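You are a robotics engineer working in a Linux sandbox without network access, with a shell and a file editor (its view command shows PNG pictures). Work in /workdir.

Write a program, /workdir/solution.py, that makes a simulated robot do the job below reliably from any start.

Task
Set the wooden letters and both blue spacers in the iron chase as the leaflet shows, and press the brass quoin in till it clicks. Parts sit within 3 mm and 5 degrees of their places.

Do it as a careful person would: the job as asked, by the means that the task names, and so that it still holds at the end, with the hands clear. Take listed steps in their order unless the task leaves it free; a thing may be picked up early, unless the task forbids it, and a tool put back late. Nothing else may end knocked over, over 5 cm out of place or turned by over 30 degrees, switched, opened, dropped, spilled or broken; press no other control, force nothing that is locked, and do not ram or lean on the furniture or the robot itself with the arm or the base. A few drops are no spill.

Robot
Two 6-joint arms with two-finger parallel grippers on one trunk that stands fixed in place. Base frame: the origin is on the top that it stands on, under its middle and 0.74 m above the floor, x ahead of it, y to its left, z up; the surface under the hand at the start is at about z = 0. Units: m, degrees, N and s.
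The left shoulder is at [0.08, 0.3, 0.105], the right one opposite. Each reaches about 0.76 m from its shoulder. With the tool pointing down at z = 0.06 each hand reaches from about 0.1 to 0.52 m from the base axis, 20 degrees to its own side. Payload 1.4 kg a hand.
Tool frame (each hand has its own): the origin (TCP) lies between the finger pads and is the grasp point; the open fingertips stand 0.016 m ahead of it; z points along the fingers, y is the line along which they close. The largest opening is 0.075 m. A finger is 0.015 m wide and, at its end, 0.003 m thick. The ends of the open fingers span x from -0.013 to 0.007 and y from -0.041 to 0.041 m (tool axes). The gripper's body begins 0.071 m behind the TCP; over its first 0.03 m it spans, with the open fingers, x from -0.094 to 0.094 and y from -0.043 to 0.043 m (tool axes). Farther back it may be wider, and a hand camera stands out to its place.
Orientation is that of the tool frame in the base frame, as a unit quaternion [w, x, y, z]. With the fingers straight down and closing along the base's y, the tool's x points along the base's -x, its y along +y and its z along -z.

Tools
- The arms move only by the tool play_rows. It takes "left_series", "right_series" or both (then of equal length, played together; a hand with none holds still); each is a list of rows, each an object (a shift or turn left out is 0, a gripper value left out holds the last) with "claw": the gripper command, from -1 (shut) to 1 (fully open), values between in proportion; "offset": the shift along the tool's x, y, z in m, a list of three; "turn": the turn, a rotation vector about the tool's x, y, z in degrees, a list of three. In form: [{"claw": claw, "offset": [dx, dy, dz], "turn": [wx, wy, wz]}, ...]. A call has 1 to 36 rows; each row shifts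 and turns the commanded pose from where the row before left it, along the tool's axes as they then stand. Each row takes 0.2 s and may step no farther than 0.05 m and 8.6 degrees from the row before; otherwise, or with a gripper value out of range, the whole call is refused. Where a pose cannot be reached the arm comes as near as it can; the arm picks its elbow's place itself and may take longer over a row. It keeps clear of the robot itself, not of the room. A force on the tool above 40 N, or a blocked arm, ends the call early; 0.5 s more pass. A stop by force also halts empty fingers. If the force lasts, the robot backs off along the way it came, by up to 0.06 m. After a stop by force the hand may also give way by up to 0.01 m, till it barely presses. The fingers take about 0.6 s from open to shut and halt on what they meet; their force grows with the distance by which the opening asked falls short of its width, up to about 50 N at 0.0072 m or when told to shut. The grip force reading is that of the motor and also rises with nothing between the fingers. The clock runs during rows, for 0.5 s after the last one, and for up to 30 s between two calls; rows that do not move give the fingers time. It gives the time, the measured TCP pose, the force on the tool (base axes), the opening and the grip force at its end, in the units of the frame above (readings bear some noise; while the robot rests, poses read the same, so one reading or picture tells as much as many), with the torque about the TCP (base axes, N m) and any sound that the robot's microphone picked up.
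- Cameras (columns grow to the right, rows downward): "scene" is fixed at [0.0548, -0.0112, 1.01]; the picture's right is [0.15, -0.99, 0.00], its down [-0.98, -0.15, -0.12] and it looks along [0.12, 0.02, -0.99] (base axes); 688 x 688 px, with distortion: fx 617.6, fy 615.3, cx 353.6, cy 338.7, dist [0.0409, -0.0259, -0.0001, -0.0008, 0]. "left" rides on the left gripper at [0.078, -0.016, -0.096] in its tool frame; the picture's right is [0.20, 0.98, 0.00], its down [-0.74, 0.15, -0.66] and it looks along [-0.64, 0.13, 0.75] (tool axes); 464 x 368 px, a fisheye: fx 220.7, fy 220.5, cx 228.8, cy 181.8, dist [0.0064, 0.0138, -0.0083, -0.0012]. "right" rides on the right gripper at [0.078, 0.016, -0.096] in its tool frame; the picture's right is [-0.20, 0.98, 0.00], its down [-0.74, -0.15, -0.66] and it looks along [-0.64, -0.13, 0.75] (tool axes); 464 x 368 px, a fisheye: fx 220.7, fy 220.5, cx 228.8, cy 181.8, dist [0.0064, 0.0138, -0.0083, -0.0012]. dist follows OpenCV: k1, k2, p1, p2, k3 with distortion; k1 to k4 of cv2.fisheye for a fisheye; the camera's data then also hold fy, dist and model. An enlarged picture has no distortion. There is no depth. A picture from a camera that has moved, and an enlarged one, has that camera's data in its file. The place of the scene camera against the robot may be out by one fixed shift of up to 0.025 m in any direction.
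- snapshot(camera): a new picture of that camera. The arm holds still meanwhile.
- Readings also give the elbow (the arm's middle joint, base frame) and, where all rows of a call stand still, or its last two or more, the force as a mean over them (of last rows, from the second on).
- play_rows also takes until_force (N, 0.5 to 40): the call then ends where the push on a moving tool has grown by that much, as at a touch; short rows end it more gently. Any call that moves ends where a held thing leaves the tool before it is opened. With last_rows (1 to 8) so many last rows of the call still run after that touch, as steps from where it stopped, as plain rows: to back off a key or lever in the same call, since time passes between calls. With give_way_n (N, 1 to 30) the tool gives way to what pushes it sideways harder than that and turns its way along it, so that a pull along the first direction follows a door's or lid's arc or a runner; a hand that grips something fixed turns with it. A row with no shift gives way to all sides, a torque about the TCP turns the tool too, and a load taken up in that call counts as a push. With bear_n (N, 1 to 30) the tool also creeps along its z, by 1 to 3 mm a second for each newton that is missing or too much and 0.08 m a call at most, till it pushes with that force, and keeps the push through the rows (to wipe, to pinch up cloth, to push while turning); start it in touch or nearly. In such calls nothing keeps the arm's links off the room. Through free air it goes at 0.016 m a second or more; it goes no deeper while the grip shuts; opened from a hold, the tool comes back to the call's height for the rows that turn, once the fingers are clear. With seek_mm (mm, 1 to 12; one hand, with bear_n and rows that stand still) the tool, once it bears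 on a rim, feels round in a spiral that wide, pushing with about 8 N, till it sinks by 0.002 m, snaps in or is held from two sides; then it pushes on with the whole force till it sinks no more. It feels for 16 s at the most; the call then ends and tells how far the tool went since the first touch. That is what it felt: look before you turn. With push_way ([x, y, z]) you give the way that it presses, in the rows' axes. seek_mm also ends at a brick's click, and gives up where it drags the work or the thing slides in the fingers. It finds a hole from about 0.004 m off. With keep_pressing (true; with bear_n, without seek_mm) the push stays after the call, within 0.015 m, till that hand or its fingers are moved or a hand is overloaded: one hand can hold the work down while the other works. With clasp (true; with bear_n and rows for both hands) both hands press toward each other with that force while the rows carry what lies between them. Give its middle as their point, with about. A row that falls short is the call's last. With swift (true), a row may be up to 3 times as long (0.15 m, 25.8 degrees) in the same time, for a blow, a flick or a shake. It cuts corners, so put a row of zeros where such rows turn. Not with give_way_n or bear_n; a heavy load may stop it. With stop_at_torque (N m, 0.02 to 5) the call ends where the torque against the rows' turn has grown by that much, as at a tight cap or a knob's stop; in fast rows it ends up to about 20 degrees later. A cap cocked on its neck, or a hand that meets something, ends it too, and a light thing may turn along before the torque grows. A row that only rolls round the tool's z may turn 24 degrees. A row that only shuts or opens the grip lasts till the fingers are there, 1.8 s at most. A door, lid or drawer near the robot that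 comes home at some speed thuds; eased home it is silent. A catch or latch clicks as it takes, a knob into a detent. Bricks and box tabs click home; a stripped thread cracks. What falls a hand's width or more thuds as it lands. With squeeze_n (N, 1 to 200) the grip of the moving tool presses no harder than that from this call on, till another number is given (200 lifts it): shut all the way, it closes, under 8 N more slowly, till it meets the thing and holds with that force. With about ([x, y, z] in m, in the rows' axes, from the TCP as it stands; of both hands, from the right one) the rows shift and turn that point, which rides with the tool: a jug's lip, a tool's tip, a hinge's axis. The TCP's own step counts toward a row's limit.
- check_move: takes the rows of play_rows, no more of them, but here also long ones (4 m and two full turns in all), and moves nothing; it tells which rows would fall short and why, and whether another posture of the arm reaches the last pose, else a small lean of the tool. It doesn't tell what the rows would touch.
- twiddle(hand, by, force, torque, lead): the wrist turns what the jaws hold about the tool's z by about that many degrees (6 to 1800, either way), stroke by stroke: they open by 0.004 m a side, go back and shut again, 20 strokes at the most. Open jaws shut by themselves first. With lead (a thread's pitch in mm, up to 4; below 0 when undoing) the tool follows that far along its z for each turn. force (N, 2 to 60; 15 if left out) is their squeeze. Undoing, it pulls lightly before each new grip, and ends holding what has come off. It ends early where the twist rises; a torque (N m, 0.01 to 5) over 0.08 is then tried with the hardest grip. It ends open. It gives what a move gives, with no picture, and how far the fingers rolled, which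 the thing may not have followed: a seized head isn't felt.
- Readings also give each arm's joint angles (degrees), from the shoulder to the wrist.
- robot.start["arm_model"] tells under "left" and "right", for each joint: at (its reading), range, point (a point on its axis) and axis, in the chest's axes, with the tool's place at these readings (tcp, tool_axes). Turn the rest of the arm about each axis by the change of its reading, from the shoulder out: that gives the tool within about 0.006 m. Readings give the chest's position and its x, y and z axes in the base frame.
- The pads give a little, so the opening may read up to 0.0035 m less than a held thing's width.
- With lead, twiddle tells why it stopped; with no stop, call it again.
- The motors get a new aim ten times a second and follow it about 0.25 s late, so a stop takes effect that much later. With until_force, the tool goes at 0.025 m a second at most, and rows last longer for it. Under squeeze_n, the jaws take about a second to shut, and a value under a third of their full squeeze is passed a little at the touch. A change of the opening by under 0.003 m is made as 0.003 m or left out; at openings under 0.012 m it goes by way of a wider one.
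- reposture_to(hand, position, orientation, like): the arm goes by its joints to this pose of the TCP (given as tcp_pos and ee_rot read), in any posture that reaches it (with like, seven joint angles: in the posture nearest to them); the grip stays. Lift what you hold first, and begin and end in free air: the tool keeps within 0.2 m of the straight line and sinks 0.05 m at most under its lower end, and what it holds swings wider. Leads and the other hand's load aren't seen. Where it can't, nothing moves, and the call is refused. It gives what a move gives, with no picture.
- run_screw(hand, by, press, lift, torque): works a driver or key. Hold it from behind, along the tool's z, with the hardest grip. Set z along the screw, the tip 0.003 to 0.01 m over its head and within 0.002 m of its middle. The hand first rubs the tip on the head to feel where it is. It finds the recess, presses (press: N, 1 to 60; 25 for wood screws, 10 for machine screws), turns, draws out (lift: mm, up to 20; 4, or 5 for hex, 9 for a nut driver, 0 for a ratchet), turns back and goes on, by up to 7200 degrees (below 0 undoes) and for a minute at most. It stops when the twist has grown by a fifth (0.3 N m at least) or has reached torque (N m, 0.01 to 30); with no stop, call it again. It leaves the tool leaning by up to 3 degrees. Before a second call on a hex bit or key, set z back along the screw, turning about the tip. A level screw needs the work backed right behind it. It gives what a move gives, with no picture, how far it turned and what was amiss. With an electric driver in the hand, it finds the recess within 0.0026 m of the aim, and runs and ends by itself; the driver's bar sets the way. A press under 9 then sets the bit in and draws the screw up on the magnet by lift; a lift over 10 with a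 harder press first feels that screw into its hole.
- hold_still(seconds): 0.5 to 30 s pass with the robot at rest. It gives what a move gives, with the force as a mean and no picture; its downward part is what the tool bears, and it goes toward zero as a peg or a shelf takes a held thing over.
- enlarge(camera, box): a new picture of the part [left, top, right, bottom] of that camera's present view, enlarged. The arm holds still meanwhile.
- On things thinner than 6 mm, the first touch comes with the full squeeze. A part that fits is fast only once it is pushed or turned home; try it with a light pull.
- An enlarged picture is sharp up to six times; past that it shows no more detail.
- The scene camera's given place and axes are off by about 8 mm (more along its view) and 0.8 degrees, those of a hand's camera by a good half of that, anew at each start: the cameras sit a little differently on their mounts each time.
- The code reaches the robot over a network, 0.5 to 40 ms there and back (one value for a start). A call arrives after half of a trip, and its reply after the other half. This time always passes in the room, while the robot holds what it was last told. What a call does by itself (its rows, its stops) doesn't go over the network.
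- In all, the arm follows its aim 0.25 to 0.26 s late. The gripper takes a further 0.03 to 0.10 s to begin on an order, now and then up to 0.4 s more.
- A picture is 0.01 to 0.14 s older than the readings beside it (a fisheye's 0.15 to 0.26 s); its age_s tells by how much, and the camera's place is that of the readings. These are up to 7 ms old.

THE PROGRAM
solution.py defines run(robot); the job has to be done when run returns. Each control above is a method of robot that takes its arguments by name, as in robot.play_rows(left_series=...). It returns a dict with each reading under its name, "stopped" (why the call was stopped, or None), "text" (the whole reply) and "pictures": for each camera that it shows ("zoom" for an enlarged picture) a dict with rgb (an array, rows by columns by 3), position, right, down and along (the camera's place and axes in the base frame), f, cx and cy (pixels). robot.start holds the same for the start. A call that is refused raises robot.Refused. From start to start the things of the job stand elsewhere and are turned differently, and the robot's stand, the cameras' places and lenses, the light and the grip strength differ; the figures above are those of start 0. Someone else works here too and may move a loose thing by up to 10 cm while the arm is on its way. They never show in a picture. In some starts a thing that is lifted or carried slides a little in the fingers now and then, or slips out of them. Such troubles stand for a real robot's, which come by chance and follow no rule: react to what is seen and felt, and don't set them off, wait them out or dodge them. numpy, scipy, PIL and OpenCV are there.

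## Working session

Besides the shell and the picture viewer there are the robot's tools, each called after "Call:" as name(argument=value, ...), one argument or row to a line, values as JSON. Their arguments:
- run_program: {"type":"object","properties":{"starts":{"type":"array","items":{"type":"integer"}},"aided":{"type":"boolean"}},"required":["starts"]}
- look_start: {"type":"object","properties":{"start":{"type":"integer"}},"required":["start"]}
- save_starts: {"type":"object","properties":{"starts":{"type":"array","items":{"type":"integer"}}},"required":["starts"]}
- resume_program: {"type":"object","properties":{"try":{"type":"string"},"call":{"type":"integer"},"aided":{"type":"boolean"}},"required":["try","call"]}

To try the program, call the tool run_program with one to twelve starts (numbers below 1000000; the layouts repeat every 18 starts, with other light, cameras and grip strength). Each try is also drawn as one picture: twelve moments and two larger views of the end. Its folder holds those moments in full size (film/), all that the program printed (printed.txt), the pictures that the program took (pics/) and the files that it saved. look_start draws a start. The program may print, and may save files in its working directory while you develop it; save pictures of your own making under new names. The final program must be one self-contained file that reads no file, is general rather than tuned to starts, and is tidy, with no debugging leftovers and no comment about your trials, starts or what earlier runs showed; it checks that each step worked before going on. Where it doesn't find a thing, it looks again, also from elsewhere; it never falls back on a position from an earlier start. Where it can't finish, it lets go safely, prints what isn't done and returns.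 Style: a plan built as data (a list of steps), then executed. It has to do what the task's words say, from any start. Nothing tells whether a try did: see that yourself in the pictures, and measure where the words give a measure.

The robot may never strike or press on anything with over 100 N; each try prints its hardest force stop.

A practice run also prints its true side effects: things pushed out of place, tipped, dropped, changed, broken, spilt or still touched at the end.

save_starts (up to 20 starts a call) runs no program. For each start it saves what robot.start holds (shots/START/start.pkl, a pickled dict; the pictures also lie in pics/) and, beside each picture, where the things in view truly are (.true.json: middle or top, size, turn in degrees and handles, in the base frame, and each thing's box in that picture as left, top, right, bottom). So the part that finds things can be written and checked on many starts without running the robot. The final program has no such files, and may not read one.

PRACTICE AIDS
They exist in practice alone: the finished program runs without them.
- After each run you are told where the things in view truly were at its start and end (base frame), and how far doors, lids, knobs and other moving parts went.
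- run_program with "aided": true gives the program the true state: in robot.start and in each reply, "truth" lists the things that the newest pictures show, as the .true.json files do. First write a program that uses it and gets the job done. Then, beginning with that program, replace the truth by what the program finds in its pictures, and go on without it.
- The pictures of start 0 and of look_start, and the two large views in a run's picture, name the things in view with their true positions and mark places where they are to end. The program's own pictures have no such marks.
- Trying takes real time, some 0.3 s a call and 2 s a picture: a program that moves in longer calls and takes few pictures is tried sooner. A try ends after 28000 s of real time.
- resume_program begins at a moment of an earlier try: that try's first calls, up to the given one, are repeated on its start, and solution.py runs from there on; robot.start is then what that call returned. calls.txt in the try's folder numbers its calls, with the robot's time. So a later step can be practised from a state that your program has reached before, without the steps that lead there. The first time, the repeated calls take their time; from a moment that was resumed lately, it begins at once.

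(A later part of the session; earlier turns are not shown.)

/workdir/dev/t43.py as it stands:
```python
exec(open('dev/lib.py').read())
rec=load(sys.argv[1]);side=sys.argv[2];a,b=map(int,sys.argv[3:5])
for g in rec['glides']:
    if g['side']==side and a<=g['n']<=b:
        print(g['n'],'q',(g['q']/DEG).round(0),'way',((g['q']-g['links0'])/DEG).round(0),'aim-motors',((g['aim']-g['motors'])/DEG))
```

```bash
cd /workdir && grep -E -B42 "TROUBLE.*(did not go into)" runs/028_start14/dbg.txt | grep -v locate | cut -c1-250; grep -E -A60 "TROUBLE.*(did not go into)" runs/028_start14/dbg.txt | grep -v locate | cut -c1-250 | tail -32;  grep -B8 "joint 4" runs/028_start11/dbg.txt | cut -c1-200; python3 dev/t43.py 028_start11 left 100 110
```

```text
[536 880.1 p223]   go l [274.01 111.37  46.45] miss [ 0.39  0.06 -0.09 -0.45  0.24  0.09] F [-0.8, -0.8, -1.1]
[537 880.1 p224]   held I 1.0 slid [0. 0. 0. 0. 0. 0.] in chase [-34.57   1.43  18.13] [-0.11 -0.51  0.27] TRUE err [ 0.32 -0.3  -1.47] yaw -0.6 tilt 2
[538 881.8 p224]   go l [274.01 111.37  46.45] miss [ 1.06  0.42 -0.25 -0.48  0.08  0.49] F [0.1, 1.7, -0.3]
[539 881.8 p225]   held I 1.0 slid [0. 0. 0. 0. 0. 0.] in chase [-34.06   0.9   18.06] [-0.09 -0.57  0.47] TRUE err [-0.21  0.21 -1.55] yaw -0.4 tilt 1
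[540 883.4 p225]   go l [274.01 111.37  46.45] miss [ 0.32  0.13 -0.32 -0.53 -0.04  1.15] F [-0.5, 1.5, -0.3]
[541 883.4 p226]   held I 1.0 slid [0. 0. 0. 0. 0. 0.] in chase [-34.     0.45  18.06] [ 0.05 -0.58  1.16] TRUE err [ 0.31  0.15 -1.54] yaw -0.8 tilt 1
[542 885.6 p226]   go l [274.01 111.37  34.05] miss [ 0.01  0.25  6.26 -0.17 -0.63 -0.42] F [1.9, -2.8, 8.4]
[543 885.6 p227]   held I 1.0 slid [0. 0. 0. 0. 0. 0.] in chase [-35.01   0.29  12.99] [ 0.71  0.03 -0.62] TRUE err [ 0.01  0.03 -2.61] yaw -0.5 tilt 1
[544 888.0 p227]   go l [275.21 111.37  46.45] miss [ 0.53 -0.69  0.99 -0.29 -0.41 -0.18] F [-2.4, 1.7, -1.6]
[545 888.0 p228]   held I 1.0 slid [0. 0. 0. 0. 0. 0.] in chase [-33.52   2.35  18.8 ] [ 0.38 -0.41 -0.02] TRUE err [ 0.15 -0.37 -1.8 ] yaw 0.1 tilt 1
[546 889.6 p228]   go l [275.21 111.37  46.45] miss [ 0.45 -0.55  0.41 -0.39 -0.48  0.53] F [-1.0, 0.5, -0.4]
[547 889.6 p229]   held I 1.0 slid [0. 0. 0. 0. 0. 0.] in chase [-33.39   2.2   18.84] [ 0.52 -0.48  0.6 ] TRUE err [-0.04 -0.48 -1.76] yaw -0.3 tilt 1
[548 892.0 p229]   go l [275.21 111.37  34.05] miss [-0.29  0.2   6.92 -0.74 -0.35 -0.03] F [1.2, -3.2, 9.0]
[549 892.0 p230]   held I 1.0 slid [0. 0. 0. 0. 0. 0.] in chase [-34.4    0.95  13.49] [ 0.34 -0.7  -0.01] TRUE err [-0.25 -0.43 -2.11] yaw 0.1 tilt 1
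[550 894.4 p230]   go l [272.81 111.36  46.45] miss [ 1.1   1.27 -2.77 -0.56 -0.26 -0.16] F [0.5, -0.5, -1.1]
[551 894.4 p231]   held I 1.0 slid [0. 0. 0. 0. 0. 0.] in chase [-34.68  -0.11  15.28] [ 0.25 -0.62 -0.3 ] TRUE err [-0.29 -0.17 -1.32] yaw -0.2 tilt 1
[552 896.0 p231]   go l [272.81 111.36  46.45] miss [-0.63  0.94  0.24 -0.66 -0.3  -0.49] F [0.9, -0.9, -1.6]
[553 896.0 p232]   held I 1.0 slid [0. 0. 0. 0. 0. 0.] in chase [-34.95  -1.6   18.51] [ 0.29 -0.65 -0.53] TRUE err [ 0.21  0.1  -1.09] yaw -0.4 tilt 1
[554 898.4 p232]   go l [272.81 111.36  34.05] miss [ 2.01  0.46  7.56  0.31 -0.75  0.48] F [-1.0, 0.7, 6.7]
[555 898.4 p233]   held I 1.0 slid [0. 0. 0. 0. 0. 0.] in chase [-34.66   1.06  13.46] [0.75 0.31 0.41] TRUE err [-0.22 -0.37 -2.14] yaw -0.5 tilt 1
[556 900.6 p233]   go l [276.41 111.37  46.45] miss [-0.62 -0.08 -0.68 -0.93 -0.69  0.14] F [-0.3, -1.7, -1.0]
[557 900.6 p234]   held I 1.0 slid [0. 0. 0. 0. 0. 0.] in chase [-33.95   2.37  17.55] [ 0.68 -0.97  0.27] TRUE err [ 0.1   0.17 -2.05] yaw -0.6 tilt 1
[558 902.8 p234]   go l [276.41 111.37  34.05] miss [-0.54 -0.08  7.01 -0.18  0.15  0.3 ] F [-2.1, 0.6, 6.5]
[559 902.8 p235]   held I 1.0 slid [0. 0. 0. 0. 0. 0.] in chase [-34.5    1.15  13.23] [-0.29 -0.1   0.3 ] TRUE err [ 0.07 -0.45 -2.37] yaw -0.6 tilt 2
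[560 905.2 p235]   go l [271.61 111.36  46.45] miss [-0.74 -0.03 -0.02  0.04  0.29  0.11] F [1.7, -0.1, -1.3]
[561 905.2 p236]   held I 1.0 slid [0. 0. 0. 0. 0. 0.] in chase [-33.52  -2.56  18.11] [-0.14 -0.11  0.1 ] TRUE err [ 0.34 -0.43 -1.49] yaw 0.2 tilt 1
[562 907.6 p236]   go l [271.61 111.36  34.05] miss [ 0.28 -0.6   7.31 -0.45 -0.14 -0.26] F [2.4, -3.1, 9.0]
[563 907.6 p237]   held I 1.0 slid [0. 0. 0. 0. 0. 0.] in chase [-33.76  -2.45  13.87] [ 0.11 -0.34 -0.37] TRUE err [ 0.4  -0.15 -1.73] yaw -0.3 tilt 1
[563 907.6 p237] TROUBLE the I did not go into the chase
[584 944.4 p242]   see I [ 0.1   0.14  0.    0.    0.   -0.01]
[585 946.6 p242]   go r [183.39 -24.35  28.61] miss [ 0.25  0.16  0.15  0.04 -0.4  -0.2 ] F [1.1, 0.1, 1.9]
[586 946.6 p243]   see I [ 0.06  0.06  0.    0.    0.   -0.86]
[587 947.8 p243]   open 0 34.8 54.3
[588 950.1 p243]   go r [183.16 -23.32  73.96] miss [-1.06 -1.17 -2.22 -0.54  0.28  0.06] F [-0.5, -0.4, -2.2]
[589 950.1 p244]   held I 1.0 slid [0. 0. 0. 0. 0. 0.] in chase [ 97.59 -91.11  43.16] [ 0.29 -0.69 -2.08] TRUE err [-0.1   0.44 -0.45] yaw -1.0 tilt 1
[590 953.0 p244]   go r [274.02 104.21  73.82] miss [ 1.49  1.33 -1.1   0.32  0.22 -0.11] F [-2.3, -3.6, -1.1]
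[591 953.0 p245]   held I 1.0 slid [0. 0. 0. 0. 0. 0.] in chase [-33.27   1.99  42.86] [-0.2   0.17 -0.16] TRUE err [-0.1   0.27 -0.74] yaw -0.1 tilt 1
[592 955.2 p245]   go r [274.02 104.21  61.22] miss [ 0.82  0.42  1.44 -0.    0.66 -0.1 ] F [0.7, 2.1, 1.3]
[593 955.2 p246]   held I 1.0 slid [0. 0. 0. 0. 0. 0.] in chase [-33.11   0.67  34.06] [-0.61  0.08 -0.09] TRUE err [-0.34  0.12 -0.54] yaw -0.0 tilt 1
[594 957.4 p246]   go r [274.02 104.21  47.22] miss [-0.21 -0.33 -1.47 -0.17  0.99 -0.05] F [0.8, 1.2, 0.8]
[595 957.4 p247]   held I 1.0 slid [0. 0. 0. 0. 0. 0.] in chase [-31.95  -0.58  16.88] [-0.95 -0.17 -0.06] TRUE err [-0.52  1.01 -0.72] yaw -1.0 tilt 1
[596 959.7 p247]   go r [274.02 104.21  34.82] miss [-0.09 -0.3   1.28 -0.08  0.91 -0.04] F [0.4, 2.3, 0.2]
[597 959.7 p248]   held I 1.0 slid [0. 0. 0. 0. 0. 0.] in chase [-32.05  -0.36   7.25] [-0.87 -0.07 -0.06] TRUE err [-0.31  0.09 -1.35] yaw 0.0 tilt 1
[598 962.0 p248]   go r [274.01 113.    35.52] miss [-0.07 -2.77  0.34 -0.24 -0.21 -0.46] F [-2.8, -5.0, -0.4]
[599 962.0 p249]   held I 1.0 slid [0. 0. 0. 0. 0. 0.] in chase [-37.58  -0.51   6.35] [ 0.12 -0.43 -0.45] TRUE err [-0.67  0.7  -1.25] yaw -0.4 tilt 0
[600 963.5 p249]   push r [-0.   2.5 -0. ] F [-2.5, -6.2, 0.3]
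[601 963.5 p250]   held I 1.0 slid [0. 0. 0. 0. 0. 0.] in chase [-37.54  -0.4    6.39] [ 0.22 -0.72 -0.4 ] TRUE err [-0.58  0.71 -1.21] yaw -0.3 tilt 1
[602 965.1 p250]   push r [-0.   2.5 -0. ] F [-2.2, -7.3, 0.4]
[603 965.1 p251]   held I 1.0 slid [0. 0. 0. 0. 0. 0.] in chase [-37.45  -0.41   6.55] [ 0.12 -1.41 -0.43] TRUE err [-0.57  0.76 -1.06] yaw -0.3 tilt 1
[604 966.7 p251]   push r [-0.   2.5 -0. ] F [-3.2, -7.8, -0.5]
[605 966.7 p252]   held I 1.0 slid [0. 0. 0. 0. 0. 0.] in chase [-37.33  -0.38   6.44] [ 0.18 -1.83 -0.48] TRUE err [-0.55  0.72 -1.17] yaw -0.4 tilt 2
[606 968.3 p252]   push r [-0.   2.5 -0. ] F [-3.1, -7.3, -0.1]
[607 968.3 p253]   held I 1.0 slid [0. 0. 0. 0. 0. 0.] in chase [-37.15  -0.34   6.66] [ 0.17 -2.34 -0.61] TRUE err [-0.51  0.64 -0.95] yaw -0.5 tilt 2
[608 969.9 p253]   go r [273.56 110.22  35.6 ] miss [-0.24 -0.79  0.11 -0.2   0.03 -0.01] F [-0.4, -1.2, -0.5]
[609 971.0 p253]   open 48.0 47.800000000000004 0.1
[610 973.2 p253]   go r [273.68 109.76  73.  ] miss [-0.62  0.41  3.4   0.6  -0.26  0.18] F [-1.7, -3.5, -1.7]
[614 981.0 p255] SURVEY loose [('F', 0.95), ('R', 0.96), ('A', 0.93), ('spacer', 0.92), ('G', 0.95), ('quoin', 0.78)] odd []
[614 981.0 p255]   row [('spacer', 1.0, 0.2, 0.0), ('E', 0.93, 0.1, 0.0), ('L', 0.67, -0.0, 0.0), ('I', 0.69, 3.7, -0.0)]
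[614 981.0 p255] PLAN 4 G direct left cost 2.25 2.25 w 36 from [427.06 238.89   0.  ] 55 to [274.04  86.86   6.  ] -90 up [0. 0. 1.] [0. 0. 1.] t 1.7
[615 983.7 p255]   open 48.0 47.1 0.0
[617 991.8 p255]   go l [423.75 234.14  73.  ] miss [ 1.6  -1.31  1.57  0.05 -0.17 -0.32] F [-0.2, -0.5, 0.9]
[101 169.9 p51]   see spacer [ 0.3   0.4   0.    0.    0.   -0.88]
[102 172.2 p51]   go l [281.55  32.22  55.92] miss [-0.34 -0.61  1.42 -0.34 -0.23 -0.05] F [0.2, -2.2, 1.5]
[103 172.2 p52]   locate l 0.87 [ 0.94  0.27 -0.57  0.03 -0.02  0.13]
[103 172.2 p52]   see spacer [0.24 0.09 0.   0.   0.   0.76]
[104 174.5 p52]   go l [279.82  30.21  40.46] miss [-0.02  0.99  0.76 -0.47 -0.15  0.43] F [1.3, -1.2, 0.6]
[105 174.5 p53]   locate l 0.86 [ 0.67 -0.22 -0.19 -0.04 -0.09  0.04]
[105 174.5 p53]   see spacer [-0.15  0.09  0.   -0.   -0.    0.04]
[106 175.7 p53]   open 0 19.099999999999998 51.3
[107 177.3 p53] NOTE play_rows None ['left hand out of reach, approached as far as the arm can: row 5 (row 5: joint 4 at its end (1 is at the shoulder); short by 0.004 m and 0.0 degrees)']
100 q [45. 41. 65. 86. 77.  7.] way [ 25.  36. -27.  14. -13.   7.] aim-motors [ 0.29  1.1  -0.98  0.63 -0.44  0.64]
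102 q [45. 41. 69. 83. 77.  6.] way [-0.  0.  4. -4.  0. -1.] aim-motors [-0.34  0.    0.98 -0.71 -0.1  -0.39]
104 q [45. 41. 72. 79. 77.  7.] way [ 0.  0.  4. -4. -1.  1.] aim-motors [-0.1   0.    0.94 -0.83 -0.73  0.46]
110 q [45. 40. 65. 87. 77.  7.] way [ 0. -1.  0.  0.  0.  0.] aim-motors [-0.1  -1.26 -0.1   0.    0.    0.  ]
```

```bash
cd /workdir && grep -h "held" runs/02[3-8]_start*/dbg.txt | grep -v "slid \[0. 0. 0. 0. 0. 0.\]" | grep slid | sed 's/in chase.*TRUE/TRUE/' | cut -c1-170
```

```text
[201 325.3 p93]   held L 0.96 slid [ 2.32  0.    1.66  0.   -6.76 -0.  ] TRUE err [ 1.22 -2.38  0.55] yaw -0.7 tilt 2
[262 434.9 p117]   held L 0.77 slid [ 3.62  0.   -7.9  -0.   15.58  0.  ] TRUE err [-1.71  3.57 10.47] yaw -79.8 tilt 105
[401 638.1 p172]   held A 0.78 slid [-0.27  0.   -0.55 -0.   -8.5  -0.  ] TRUE err [-1.18 -1.83  1.44] yaw -0.2 tilt 91
[555 930.1 p231]   held R 0.92 slid [1.11 0.   0.14 0.   4.32 0.  ] TRUE err [-2.52 -1.2  -2.74] yaw -67.5 tilt 90
[560 943.1 p233]   held R 0.85 slid [1.8  0.   0.55 0.   0.17 0.  ] TRUE err [-1.85 -3.02 -1.51] yaw 2.5 tilt 2
[646 1085.6 p267]   held F 0.77 slid [ 3.03  0.   -6.47  0.   22.21 -0.  ] TRUE err [ 0.38 -0.96  1.62] yaw -82.2 tilt 90
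[198 318.6 p94]   held E 0.75 slid [-1.41  0.   -1.28  0.   -6.64  0.  ] TRUE err [-1.26  0.73  2.18] yaw -1.4 tilt 2
[504 781.5 p213]   held spacer 0.75 slid [ 3.39  0.   -3.25  0.   12.12  0.  ] TRUE err [-1.36 -0.64  3.21] yaw 0.4 tilt 0
[370 597.2 p158]   held A 0.63 slid [  5.37   0.   -11.07   0.     0.     0.  ] TRUE err [0.7  9.77 1.48] yaw 1.7 tilt 1
[509 868.1 p210]   held R 0.59 slid [  5.58   0.   -10.85   0.     0.     0.  ] TRUE err [-2.34 10.8   0.59] yaw 0.7 tilt 1
[630 1085.0 p257]   held F 0.52 slid [1.24 0.   2.7  0.   0.   0.  ] TRUE err [-2.61 -2.82 -3.56] yaw -5.1 tilt 77
[732 1298.5 p293]   held F 0.54 slid [0.   0.   3.18 0.   0.   0.  ] TRUE err [-3.19 -2.81 -3.51] yaw 0.7 tilt 78
[931 1674.3 p366]   held quoin 0.71 slid [0.   0.   3.26 0.   0.   0.  ] TRUE err [ 0.53 -0.64 -0.46] yaw 0.8 tilt 1
[820 1461.6 p328]   held F 0.65 slid [ 5.58  0.   -2.59 -0.    6.18  0.  ] TRUE err [-0.06 -3.45  2.47] yaw -0.5 tilt 0
[278 439.4 p122]   held L 0.41 slid [  7.41   0.   -14.57   0.     0.     0.  ] TRUE err [ 8.86 -6.26 12.75] yaw 4.7 tilt 84
[188 286.5 p88]   held E 0.69 slid [  6.57   0.   -13.66   0.     0.     0.  ] TRUE err [ 6.64 -6.63 12.64] yaw 1.1 tilt 46
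[279 467.7 p120]   held E 0.76 slid [ 0.    0.   -4.17  0.    0.    0.  ] TRUE err [-2.57 -1.52  2.13] yaw 0.5 tilt 1
[136 214.9 p66]   held E 0.44 slid [ 1.7   0.   -5.92  0.    0.    0.  ] TRUE err [-7.27  0.1   5.08] yaw -64.3 tilt 90
[142 215.0 p72]   held E 0.53 slid [-5.1   0.   -0.33  0.    0.    0.  ] TRUE err [-0.56 -1.63  5.97] yaw 0.9 tilt 6
[283 463.4 p122]   held L 0.67 slid [-5.35  0.   13.16  0.    0.    0.  ] TRUE err [ 1.24  9.54 -1.32] yaw -8.6 tilt 90
```

```bash
cd /workdir && ls && wc -l src/* && cat build.sh && cat src/a_geometry.py src/b_shapes.py
```

```text
build.sh
dbg.txt
dev
pics
runs
shots
solution.py
src
start0
   72 src/a_geometry.py
  245 src/b_shapes.py
  239 src/c_vision.py
  243 src/d_arm.py
  284 src/e_bench.py
  245 src/f_plan.py
  360 src/g_job.py
 1688 total
#!/bin/bash
# ./build.sh [dev [inject-file]]
cd /workdir
if [ "$1" = dev ]; then
  cat src/[a-y]_*.py > dev/full.py
  cat dev/full.py dev/z_debug.py $2 > solution.py
else cat src/[a-y]_*.py > solution.py; fi
python3 -c "exec(open('solution.py').read())"
"""Sets FRAGILE in the iron chase, as the leaflet shows, and locks it with the quoin."""
from contextlib import suppress
from dataclasses import dataclass, replace
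from functools import partial
from itertools import product

import cv2
import numpy as np
from scipy.spatial.transform import Rotation

MM = 0.001
DEG = np.pi / 180
UP = np.array([0.0, 0.0, 1.0])
YAWS = np.arange(0, 360, 30) * DEG
CIRCLE = np.c_[np.cos(YAWS), np.sin(YAWS)]


# ------------------------------------------------------------------ poses

def pose(position=(0, 0, 0), turn=(0, 0, 0)):
    """A 4 x 4 pose from a position and a rotation vector or matrix."""
    turn = np.asarray(turn, float)
    T = np.eye(4)
    T[:3, :3] = turn if turn.ndim == 2 else cv2.Rodrigues(turn)[0]
    T[:3, 3] = position
    return T


def flat(x, y, yaw, z=0.0):
    return pose((x, y, z), (0, 0, yaw))


def nudge(v):
    """The pose of six numbers: a shift, then a rotation vector."""
    return pose(v[:3], v[3:6])


def inv(T):
    return pose(-T[:3, :3].T @ T[:3, 3], T[:3, :3].T)


def apply(T, points):
    return np.asarray(points, float) @ T[:3, :3].T + T[:3, 3]


def rotvec(R):
    return Rotation.from_matrix(R[:3, :3]).as_rotvec()


def gap(A, B):
    """Shift and turn from pose A to pose B, along the axes they are given in."""
    return np.r_[B[:3, 3] - A[:3, 3], rotvec(B[:3, :3] @ A[:3, :3].T)]


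def yaw_of(T):
    return np.arctan2(T[1, 0] - T[0, 1], T[0, 0] + T[1, 1])


def raised(T, height):
    return pose((0, 0, height)) @ T


def wrap(angle):
    return (angle + np.pi) % (2 * np.pi) - np.pi


def spread(*sigmas):
    return np.diag(np.square(np.hstack(sigmas)))


norm = np.linalg.norm


# ------------------------------------------------------------------ what the things look like

LIGHT, RED, WARM = range(3)                  # the colour cues that edges are sought in
LENGTH, BODY, RELIEF = 36 * MM, 20 * MM, 2.8 * MM
CHASE_HALF = np.array([120.9, 30.3]) * MM    # outside, half length and half width
WELL_HALF = np.array([108.9, 18.3]) * MM     # inside
FLOOR, RIM = 6 * MM, 15.4 * MM               # heights over the table
TIP = 16 * MM                                # fingertips ahead of the TCP

ROW = ["spacer", "E", "L", "I", "G", "A", "R", "F", "spacer", "quoin"]     # as the leaflet shows it

# Outlines of the mirrored letters in mm, x and y in turn; a second list is a hole.
GLYPHS = {
    "E": [[-8.3, 15.4, -8.3, 10.5, 4.4, 10.5, 4.4, 2.7, -7.4, 2.7, -7.4, -2.3, 4.4, -2.3,
           4.4, -10.5, -9.1, -10.5, -9.1, -15.4, 9.1, -15.4, 9.1, 15.4]],
    "L": [[8.1, 15.4, 3.5, 15.4, 3.5, -10.5, -8.1, -10.5, -8.1, -15.4, 8.1, -15.4]],
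    "I": [[-3.4, 15.4, -3.4, -15.4, 3.4, -15.4, 3.4, 15.4]],
    "G": [[-2.3, 15.4, -5.0, 14.8, -8.2, 13.0, -10.1, 10.7, -11.3, 7.8, -6.9, 6.1, -4.7, 9.2,
           -2.2, 10.4, 1.0, 10.5, 3.9, 9.1, 5.9, 6.3, 6.7, 3.5, 6.9, -1.9, 6.1, -5.7, 4.4, -8.6,
           2.0, -10.2, -1.6, -10.6, -4.3, -10.0, -7.2, -8.1, -7.2, -3.8, -1.5, -3.8, -1.5, 0.7,
           -11.9, 0.7, -11.9, -10.2, -10.1, -12.1, -6.3, -14.3, -2.8, -15.3, 1.3, -15.4,
           3.8, -14.9, 7.4, -12.9, 9.8, -9.8, 10.9, -7.3, 11.7, -3.4, 11.9, 0.3, 11.3, 6.1,
           9.1, 10.9, 7.0, 13.1, 4.4, 14.6, 1.0, 15.4]],
    "A": [[-3.1, 15.4, -12.8, -15.4, -7.5, -15.4, -5.1, -7.6, 5.1, -7.6, 7.5, -15.4,
           12.8, -15.4, 3.1, 15.4], [0.0, 10.2, 3.7, -2.6, -3.7, -2.6]],
    "R": [[-5.7, 14.5, -8.7, 11.8, -9.7, 9.1, -10.0, 6.2, -9.6, 3.1, -7.4, -0.9, -4.8, -2.6,
           -11.0, -15.4, -5.5, -15.4, -0.1, -3.7, 5.9, -3.7, 5.9, -15.4, 10.7, -15.4, 10.7, 15.4,
           -2.8, 15.4], [-4.2, 9.1, -1.4, 10.5, 5.8, 10.5, 5.8, 1.3, -1.5, 1.3, -3.4, 2.0,
                         -4.7, 3.7, -5.0, 6.5]],
    "F": [[-7.4, 15.4, -7.4, 10.5, 3.1, 10.5, 3.1, 0.9, -7.1, 0.9, -7.1, -4.1, 3.1, -4.1,
           3.1, -15.4, 7.4, -15.4, 7.4, 15.4]],
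}
WIDTHS = {"spacer": 22.0 * MM, "quoin": 20.0 * MM, "E": 21.7 * MM, "L": 19.7 * MM, "I": 11.8 * MM,
          "G": 27.2 * MM, "A": 29.4 * MM, "R": 25.2 * MM, "F": 18.3 * MM}
PLACES = [sum(WIDTHS[k] for k in ROW[:i]) + WIDTHS[kind] / 2 - WELL_HALF[0] for i, kind in enumerate(ROW)]


class Edges:
    """Points on edges. Each row: place, step along the edge, the normals of its two faces,
    the way out of the shape, a cue and that cue's contrast (inside less outside)."""

    def __init__(self, rows):
        self.rows = np.asarray(rows, float).reshape(-1, 17)
        self.at, self.step, self.face_a, self.face_b, self.out = np.split(self.rows[:, :15], 5, 1)
        self.cue, self.contrast = self.rows[:, 15].astype(int), self.rows[:, 16]
        self.painted = (self.face_a == self.face_b).all(1)

    def __len__(self):
        return len(self.rows)

    def __getitem__(self, which):
        return Edges(self.rows[which])

    def moved(self, T):
        rows = self.rows.copy()
        rows[:, :15] = (rows[:, :15].reshape(-1, 3) @ T[:3, :3].T).reshape(-1, 15)
        rows[:, :3] += T[:3, 3]
        return Edges(rows)


def joined(edge_sets):
    return Edges(np.vstack([np.empty((0, 17))] + [e.rows for e in edge_sets]))


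def line_edges(a, b, face_a, face_b, out, look, pitch):
    count = max(1, round(norm(b - a) / pitch))
    step = (b - a) / count
    return Edges([np.r_[a + (i + 0.5) * step, step, face_a, face_b, out, look] for i in range(count)])


def solid_moved(solid, T, grown=0.0):
    """A convex solid is a list of planes: outward normal, then distance."""
    normals = solid[:, :3] @ T[:3, :3].T
    return np.c_[normals, solid[:, 3] + normals @ T[:3, 3] + grown]


@dataclass
class Shape:
    edges: Edges
    solids: list

    def moved(self, T, grown=0.0):
        return Shape(self.edges.moved(T), [solid_moved(solid, T, grown) for solid in self.solids])

    def __add__(self, other):
        return Shape(joined([self.edges, other.edges]), self.solids + other.solids)


NOTHING = Shape(joined([]), [])


def frustum(foot, head, look=(LIGHT, -0.5), pitch=2 * MM):
    """The body between two level rectangles, each given as (x from, x to, y from, y to, z)."""
    corners = np.array([[[r[i], r[2 + j], r[4]] for i, j in np.ndindex(2, 2)] for r in (foot, head)])
    corners = corners.reshape(2, 2, 2, 3)
    planes, sets = np.zeros((3, 2, 4)), []
    for axis, side in np.ndindex(3, 2):
        a, b, c, d = corners.take(side, axis).reshape(4, 3)
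        normal = np.cross(d - a, c - b)
        normal *= np.sign(normal @ (a - corners.mean((0, 1, 2)))) / norm(normal)
        planes[axis, side] = *normal, normal @ a
    for (i, j), (side_i, side_j) in product([(0, 1), (0, 2), (1, 2)], np.ndindex(2, 2)):
        face_a, face_b = planes[i, side_i, :3], planes[j, side_j, :3]
        sets.append(line_edges(*corners.take(side_j, j).take(side_i, i), face_a, face_b,
                               face_a + face_b, look, pitch))
    return Shape(joined(sets), [planes.reshape(6, 4)])


def box(low, high, *how):
    span = low[0], high[0], low[1], high[1]
    return frustum((*span, low[2]), (*span, high[2]), *how)


def column(x, y, radius, height):
    """An upright cylinder, as a solid."""
    return np.vstack([np.c_[CIRCLE, np.zeros(len(CIRCLE)), CIRCLE @ (x, y) + radius], (*UP, height)])


def paint(outline, z, look, pitch=1.5 * MM):
    """A level outline that runs anticlockwise round the paint."""
    corners = np.c_[outline, np.full(len(outline), z)]
    return Shape(joined(line_edges(a, b, UP, UP, np.cross(b - a, UP) / norm(b - a), look, pitch)
                        for a, b in zip(corners, np.roll(corners, -1, 0))), [])


def rectangle(half_x, half_y):
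    return np.array([[-1, -1], [1, -1], [1, 1], [-1, 1]]) * [half_x, half_y]


def part_shape(kind):
    """A part's frame stands in the middle of its foot; y points to the top of the letter."""
    half = np.array([WIDTHS[kind], LENGTH]) / 2 - 0.2 * MM     # the edges are rounded
    look = {"spacer": (WARM, -0.5), "quoin": (WARM, 0.4)}.get(kind, (WARM, 0.2))
    shape = box((*-half, 0), (*half, BODY), look)
    if kind == "quoin":
        shape += paint(rectangle(0.8 * MM, 16 * MM), BODY, (LIGHT, -0.4))
    for outline in GLYPHS.get(kind, []):
        shape += paint(np.reshape(outline, (-1, 2)) * MM, BODY + RELIEF, (RED, 0.3))
    return shape


def chase_shape():
    """The chase's frame stands in its middle; x runs from the first spacer to the quoin.
    The edges of its foot are left out, as they are lost in its shadow."""
    (a, b), (c, d), iron = CHASE_HALF, WELL_HALF, (LIGHT, -0.4)
    half = box((a - 5 * MM, -12 * MM, 0), (a + 22 * MM, 12 * MM, 5.2 * MM), iron)
    half += paint(CIRCLE * 4.4 * MM + [a + 12 * MM, 0], 8.2 * MM, (LIGHT, 0.4))     # the head of its bolt
    half.solids += box((-a, d, 0), (a, b, RIM)).solids + box((c, -b, 0), (a, b, RIM)).solids
    shape = (half + half.moved(flat(0, 0, np.pi))
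             + Shape(box((-a, -b, 0), (a, b, RIM), iron, 3 * MM).edges, box((-a, -b, 0), (a, b, FLOOR)).solids)
             + paint(rectangle(a, b), RIM, (WARM, -0.12), 6 * MM)
             + paint(rectangle(c + 1.2 * MM, d + 1.2 * MM), RIM, (LIGHT, -0.15), 4 * MM))
    return Shape(shape.edges[shape.edges.at[:, 2] > 5 * MM], shape.solids)


# Cuts through one finger of the shut gripper, in the tool frame: x from, x to, y from, y to, z.
FINGER_CUTS = np.array([[-4.7, 7.0, -0.3, 2.8, 16.0], [-29.9, 6.9, 1.0, 7.5, -10.6],
                        [-47.1, 7.4, 2.0, 16.1, -32.0], [-70.0, 8.0, 2.0, 32.0, -71.0]]) * MM


def finger_shape(side):
    cuts = FINGER_CUTS * [1, 1, side, side, 1]
    shape = sum((frustum(a, b, pitch=1.3 * MM) for a, b in zip(cuts, cuts[1:])), NOTHING)
    edges = shape.edges
    lengthwise = (edges.step[:, 2] != 0) & (edges.at[:, 2] > cuts[2, 4])
    return Shape(edges[lengthwise | (edges.at[:, 2] > TIP - 0.1 * MM)], shape.solids)


SHAPES = {kind: part_shape(kind) for kind in WIDTHS} | {"chase": chase_shape()}
FINGERS = {side: finger_shape(side) for side in (1, -1)}
ONE_WAY = set(GLYPHS) - {"I"}                # these don't look the same after half a turn
HOUSING = box((-0.094, -0.06, -0.17), (0.012, 0.06, -0.066))


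def gripper_shape(opening):
    """The fingers, and the housing as a thing that hides others."""
    return sum((finger.moved(pose((0, side * opening / 2, 0))) for side, finger in FINGERS.items()),
               Shape(NOTHING.edges, HOUSING.solids))


def finger_points():
    cuts = [[np.interp(-z, -FINGER_CUTS[:, 4], column) for column in FINGER_CUTS.T]
            for z in TIP - np.r_[0:40:3, 55, 70] * MM]
    return np.array([(x, y, z) for x0, x1, y0, y1, z in cuts for y in (y0, y1)
                     for x in np.linspace(x0, x1, 2 + int((x1 - x0) / (4 * MM)))])


FINGER_POINTS = finger_points()
BODY_CUTS = [(-0.094, -0.05, 0.05, -0.048), (-0.094, 0.01, 0.05, -0.071),   # x from, x to, half width, z
             (0.01, 0.094, 0.03, -0.092), (0.01, 0.103, 0.035, -0.108), (-0.115, 0.112, 0.04, -0.125),
             (-0.115, 0.04, 0.04, -0.17), (-0.05, 0.05, 0.05, -0.27)]
BODY_POINTS = np.array([(x, y, z) for x0, x1, half, z in BODY_CUTS
                        for x in np.linspace(x0, x1, 7) for y in np.linspace(-half, half, 7)])


def gripper_points(opening):
    """Points all over the gripper, to check what it would touch."""
    finger = FINGER_POINTS + (0, opening / 2, 0)
    return np.vstack([finger, finger * (1, -1, 1), BODY_POINTS])


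@dataclass(eq=False)
class Part:
    kind: str
    pose: np.ndarray
    match: float = 1.0      # how well its edges and its paint fitted the pictures it was last seen in
    paint: float = 0.0

    @property
    def shape(self):
        return SHAPES[self.kind].moved(self.pose)

    @property
    def size(self):
        return np.array([WIDTHS[self.kind], LENGTH, BODY])

    @property
    def centre(self):
        return apply(self.pose, (0, 0, BODY / 2))

    @property
    def corners(self):
        top = BODY + RELIEF * (self.kind in GLYPHS)
        return apply(self.pose, [(*xy, z) for xy in rectangle(*self.size[:2] / 2) for z in (0, top)])

    @property
    def upright(self):
        return self.pose[2, 2] > 0.99

    def turned(self, turn):
        """The part turned about its centre by a rotation vector along its own axes."""
        centre = pose((0, 0, BODY / 2))
        return Part(self.kind, self.pose @ centre @ pose(turn=turn) @ inv(centre))

    def set_on(self, x, y, z=0.0):
        """The part with its centre over a place and its lowest corner at that height."""
        shift = np.r_[(x, y) - self.centre[:2], z - self.corners[:, 2].min()]
        return Part(self.kind, pose(shift) @ self.pose)


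def rests(kind):
    """The ways a part can lie: upright, on a side, on an end, on the other side and end, and face down."""
    turns = np.array([(0, 0, 0), (0, 90, 0), (90, 0, 0), (0, -90, 0), (-90, 0, 0), (180, 0, 0)]) * DEG
    return [Part(kind, np.eye(4)).turned(turn).set_on(0, 0) for turn in turns]
```

```bash
cd /workdir && cat src/c_vision.py
```

```text
# ------------------------------------------------------------------ fitting shapes to pictures

BLEED = 0.6     # a colour spreads into a darker neighbour by so many pixels for each e-fold of brightness


def sample(image, uv):
    """The image's values at pixel positions of any shape (..., 2)."""
    points = uv.reshape(-1, 2).astype(np.float32)
    padded = np.zeros((-(-len(points) // 1024) * 1024, 2), np.float32)
    padded[:len(points)] = points
    values = cv2.remap(image, padded.reshape(-1, 1024, 2), None, cv2.INTER_LINEAR,
                       borderMode=cv2.BORDER_REPLICATE)
    return values.reshape(len(padded), -1)[:len(points)].reshape(*uv.shape[:-1], -1)


class View:
    """One picture, with its lens and its colour cues."""

    def __init__(self, picture):
        self.picture = picture
        self.rgb = np.ascontiguousarray(picture["rgb"])
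        self.size = np.array(self.rgb.shape[1::-1])
        self.f = np.array([picture["f"], picture.get("fy", picture["f"])])
        self.centre = np.array([picture["cx"], picture["cy"]])
        axes = np.column_stack([picture[axis] for axis in ("right", "down", "along")])
        self.given = pose(picture["position"], Rotation.from_matrix(axes).as_matrix())
        soft = cv2.GaussianBlur(self.rgb.astype(np.float32), (0, 0), 0.7) + 12
        r, g, b = np.log(soft).transpose(2, 0, 1)
        grey = soft.mean(2)
        self.cues = np.dstack([grey / cv2.GaussianBlur(grey, (0, 0), 12), r - 1.6 * g + 0.6 * b, r - b])
        self.slopes = {}

    def project(self, points):
        """Pixels of points in the camera's frame."""
        xy, z = points[:, :2], np.maximum(points[:, 2:], 1e-4)
        model, k = self.picture.get("model"), self.picture.get("dist")
        if model == "fisheye":
            r = np.maximum(norm(xy, axis=1, keepdims=True), 1e-9)
            angle = np.arctan2(r, z)
            xy = xy / r * angle * np.polyval([*k[::-1], 1], angle ** 2)
        elif model:
            r2 = np.minimum(np.square(xy / z).sum(1, keepdims=True), 1)
            xy = xy / z * np.polyval([k[4], k[1], k[0], 1], r2)
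        else:
            xy = xy / z
        return xy * self.f + self.centre

    def covers(self, points, margin=4):
        uv = self.project(points)
        return (((uv > margin) & (uv < self.size - 1 - margin)).all(1)
                & (points[:, 2] > 0.52 * norm(points, axis=1)))

    def slope(self, blur):
        """Steps in each cue across columns and rows, as seen under a blur."""
        if blur not in self.slopes:
            soft = cv2.GaussianBlur(self.cues, (0, 0), blur)
            self.slopes[blur] = [np.dstack(np.gradient(soft[..., cue])[::-1]) * np.float32(2.5 * blur + 1)
                                 for cue in range(3)]
        return self.slopes[blur]


def hidden(points, eye, solids):
    """Which of the points have one of the solids between them and the eye."""
    blocked = np.zeros(len(points), bool)
    for solid in solids:
        rate = (points - eye) @ solid[:, :3].T
        t = (solid[:, 3] - solid[:, :3] @ eye) / np.where(np.abs(rate) < 1e-12, 1e-12, rate)
        enter = np.where(rate < 0, t, 0).max(1)
        blocked |= enter < np.where(rate < 0, 1, t).min(1, initial=1)
    return blocked


@dataclass
class Shot:
    """A picture, the pose of its camera, and the solids that may hide things from it."""
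    view: View
    camera: np.ndarray
    solids: tuple = ()

    def behind(self, things):
        return replace(self, solids=(*self.solids, *(solid for thing in things for solid in thing.shape.solids)))

    def pixels(self, points):
        return self.view.project(apply(inv(self.camera), points))

    def shows(self, shape):
        """Which of the shape's edge points are paint or silhouette that the camera can see."""
        edges, eye = shape.edges, self.camera[:3, 3]
        ray = eye - edges.at
        ray /= norm(ray, axis=1, keepdims=True)
        a, b = (edges.face_a * ray).sum(1), (edges.face_b * ray).sum(1)
        seen = np.where(edges.painted, a > 0.25, a * b < 0) & self.view.covers(apply(inv(self.camera), edges.at))
        beside = edges.at[seen] + edges.out[seen] * 0.7 * MM + ray[seen] * MM
        seen[seen] = ~hidden(beside, eye, [*shape.solids, *self.solids])
        return seen


@dataclass
class Sight:
    """Edges that a picture should show. place(x) takes them into its camera's frame."""
    view: View
    edges: Edges
    place: callable

    def linearised(self, x):
        """Pixels of the edge points, their outward normals, weights and change with each number."""
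        view, edges, T = self.view, self.edges, self.place(x)
        uv = view.project(apply(T, edges.at))
        along = view.project(apply(T, edges.at + edges.step)) - uv
        length = np.maximum(norm(along, axis=1), 1e-6)
        normal = along[:, ::-1] * [1, -1] / length[:, None]
        outward = view.project(apply(T, edges.at + edges.out * 1e-4)) - uv
        normal *= np.sign((normal * outward).sum(1))[:, None]
        change = np.stack([(view.project(apply(self.place(x + d), edges.at)) - uv) / 1e-5
                           for d in np.eye(len(x)) * 1e-5], 2)
        return uv, normal, np.minimum(length / 3, 1), change

    def doubt(self, x, cov):
        """By how many pixels the edges may be off."""
        _, normal, _, change = self.linearised(x)
        across = np.einsum("nu,nuk->nk", normal, change)
        return np.sqrt(np.einsum("nk,kl,nl->n", across, cov, across).mean())

    def scores(self, x, steps, blur):
        """How well the edges lie on those of the blurred picture after each of many steps from x."""
        edges, (uv, normal, weight, change) = self.edges, self.linearised(x)
        slope, score = self.view.slope(int(np.clip(2 ** round(np.log2(blur)), 1, 8))), np.zeros(len(steps))
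        for cue in np.unique(edges.cue):
            k = edges.cue == cue
            found = sample(slope[cue], uv[k] + np.moveaxis(change[k] @ steps.T, 2, 0))
            score += np.clip(-(found * normal[k]).sum(2) / edges.contrast[k], -0.2, 1) @ weight[k]
        return score / weight.sum()

    def measure(self, x, reach):
        """For each edge point: how many pixels off the picture has its edge, how clear that is,
        the point's weight, and how it moves across its edge with each number."""
        edges, (uv, normal, weight, change) = self.edges, self.linearised(x)
        each, offsets = np.arange(len(edges)), np.arange(-2 * reach - 2, 2 * reach + 2.5) / 2
        profiles = sample(self.view.cues, uv[:, None] + normal[:, None] * offsets[:, None])
        profile, light = profiles[each, :, edges.cue], profiles[..., LIGHT]
        step = (profile[:, :-4] - profile[:, 4:]) * 1.5 / edges.contrast[:, None]
        offsets = offsets[2:-2]
        peak = (step[:, 1:-1] >= step[:, :-2]) & (step[:, 1:-1] > step[:, 2:])
        appeal = peak * np.clip(step[:, 1:-1], 0, 2) * np.exp(-(offsets[1:-1] / reach) ** 2)
        k = appeal.argmax(1) + 1
        before, top, after = step[each, k - 1], step[each, k], step[each, k + 1]
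        found = offsets[k] + np.clip(0.25 * (after - before) / np.maximum(2 * top - before - after, 1e-6), -1, 1)
        found -= BLEED * np.log(light[each, k - 1] / light[each, k + 5]) * (edges.cue != LIGHT)
        strength = np.clip((top - 0.25) / 0.5, 0, 1) * (appeal.max(1) > 0)
        return found, strength, weight, np.einsum("nu,nuk->nk", normal, change)


@dataclass
class Fit:
    x: np.ndarray
    cov: np.ndarray
    match: float = 0.0      # the share of the edges that lie on edges of the pictures
    paint: float = 0.0      # above 0 where paint shows as it should, below 0 where it is missing


def search(sights, cov, count=1500):
    """Finds the edges from far off: ever tighter random guesses on ever sharper pictures."""
    rng = np.random.default_rng(0)
    sights = [replace(sight, edges=sight.edges[rng.permutation(len(sight.edges))[:220]]) for sight in sights]
    x, scatter, information = np.zeros(len(cov)), cov * 1.5, np.linalg.inv(cov)
    for _ in range(9):
        doubts = [sight.doubt(x, scatter) for sight in sights]
        if max(doubts) < 1.2:
            break
        steps = rng.multivariate_normal(x * 0, scatter, count, check_valid="ignore")
        steps[0] = 0
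        guesses = x + steps
        score = np.mean([sight.scores(x, steps, doubt / 3) for sight, doubt in zip(sights, doubts)], 0)
        score -= 0.004 * np.einsum("gk,kl,gl->g", guesses, information, guesses)
        best = guesses[np.argsort(-score)[:count // 50]]
        x = best[0]
        scatter = (best - x).T @ (best - x) / len(best) * 0.7 + 0.03 * scatter
    return x


def refine(sights, cov, x):
    """Draws the edges onto the nearest ones in the pictures, paying no heed to stray points."""
    prior = np.linalg.inv(cov)
    for reach in 6, 4, 3, 2, 1.5, 1.5:
        found, strength, weight, across = map(np.concatenate, zip(*(sight.measure(x, reach) for sight in sights)))
        dx = x * 0
        for _ in range(4):
            weighted = across.T * (weight * strength / (1 + ((found - across @ dx) / (0.5 * reach)) ** 2) ** 2)
            information = weighted @ across + prior
            dx = np.linalg.solve(information, weighted @ found - prior @ x)
        x = x + dx
    match = strength * (np.abs(found - across @ dx) < 1)
    painted = weight * np.concatenate([sight.edges.painted for sight in sights])
    return Fit(x, np.linalg.inv(information), match @ weight / weight.sum(),
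               (match - 0.5) @ painted / (painted.sum() + 3))


def fit(sights_at, cov):
    """Fits numbers x, whose prior is (0, cov), to pictures. sights_at(x) tells what these should show."""
    result = Fit(np.zeros(len(cov)), cov)
    for rough in True, False:
        sights = [sight for sight in sights_at(result.x) if len(sight.edges) >= 8]
        if not sights:
            return Fit(result.x * 0, cov)
        result = refine(sights, cov, search(sights, cov) if rough else result.x)
    return result


def fit_part(part, sigmas, *shots):
    """The part with its shift and turn fitted, along the axes it is given in."""
    shape, centre = SHAPES[part.kind], pose(part.centre)
    free = np.diag(sigmas)[:, np.nonzero(sigmas)[0]]

    def placed(camera, x):
        return inv(camera) @ centre @ nudge(free @ x) @ inv(centre) @ part.pose

    def sights_at(x):
        moved = shape.moved(placed(np.eye(4), x))
        return [Sight(shot.view, shape.edges[shot.shows(moved)], partial(placed, shot.camera)) for shot in shots]

    result = fit(sights_at, np.eye(free.shape[1]))
    return Part(part.kind, placed(np.eye(4), result.x), result.match, result.paint)


def sweep(shot, part, radius):
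    """Tries a part at every yaw near its place. Gives it as it fits best."""
    shape, centre, best = SHAPES[part.kind], pose(part.centre), (-1.0, part)
    shifts = np.mgrid[-radius:radius + 1e-6:1.5 * MM, -radius:radius + 1e-6:1.5 * MM].reshape(2, -1).T
    blur = shot.view.f[0] * MM / norm(shot.camera[:3, 3] - part.centre)
    for yaw in np.arange(0, 360 if part.kind in ONE_WAY and part.upright else 180, 7.5) * DEG:
        T = centre @ flat(0, 0, yaw) @ inv(centre) @ part.pose
        edges = shape.edges[shot.shows(shape.moved(T))]
        if len(edges) > 20:
            sight = Sight(shot.view, edges, lambda x: inv(shot.camera) @ pose((*x, 0)) @ T)
            score = sight.scores(np.zeros(2), shifts, blur)
            if score.max() > best[0]:
                best = score.max(), Part(part.kind, pose((*shifts[score.argmax()], 0)) @ T)
    return best[1]
```

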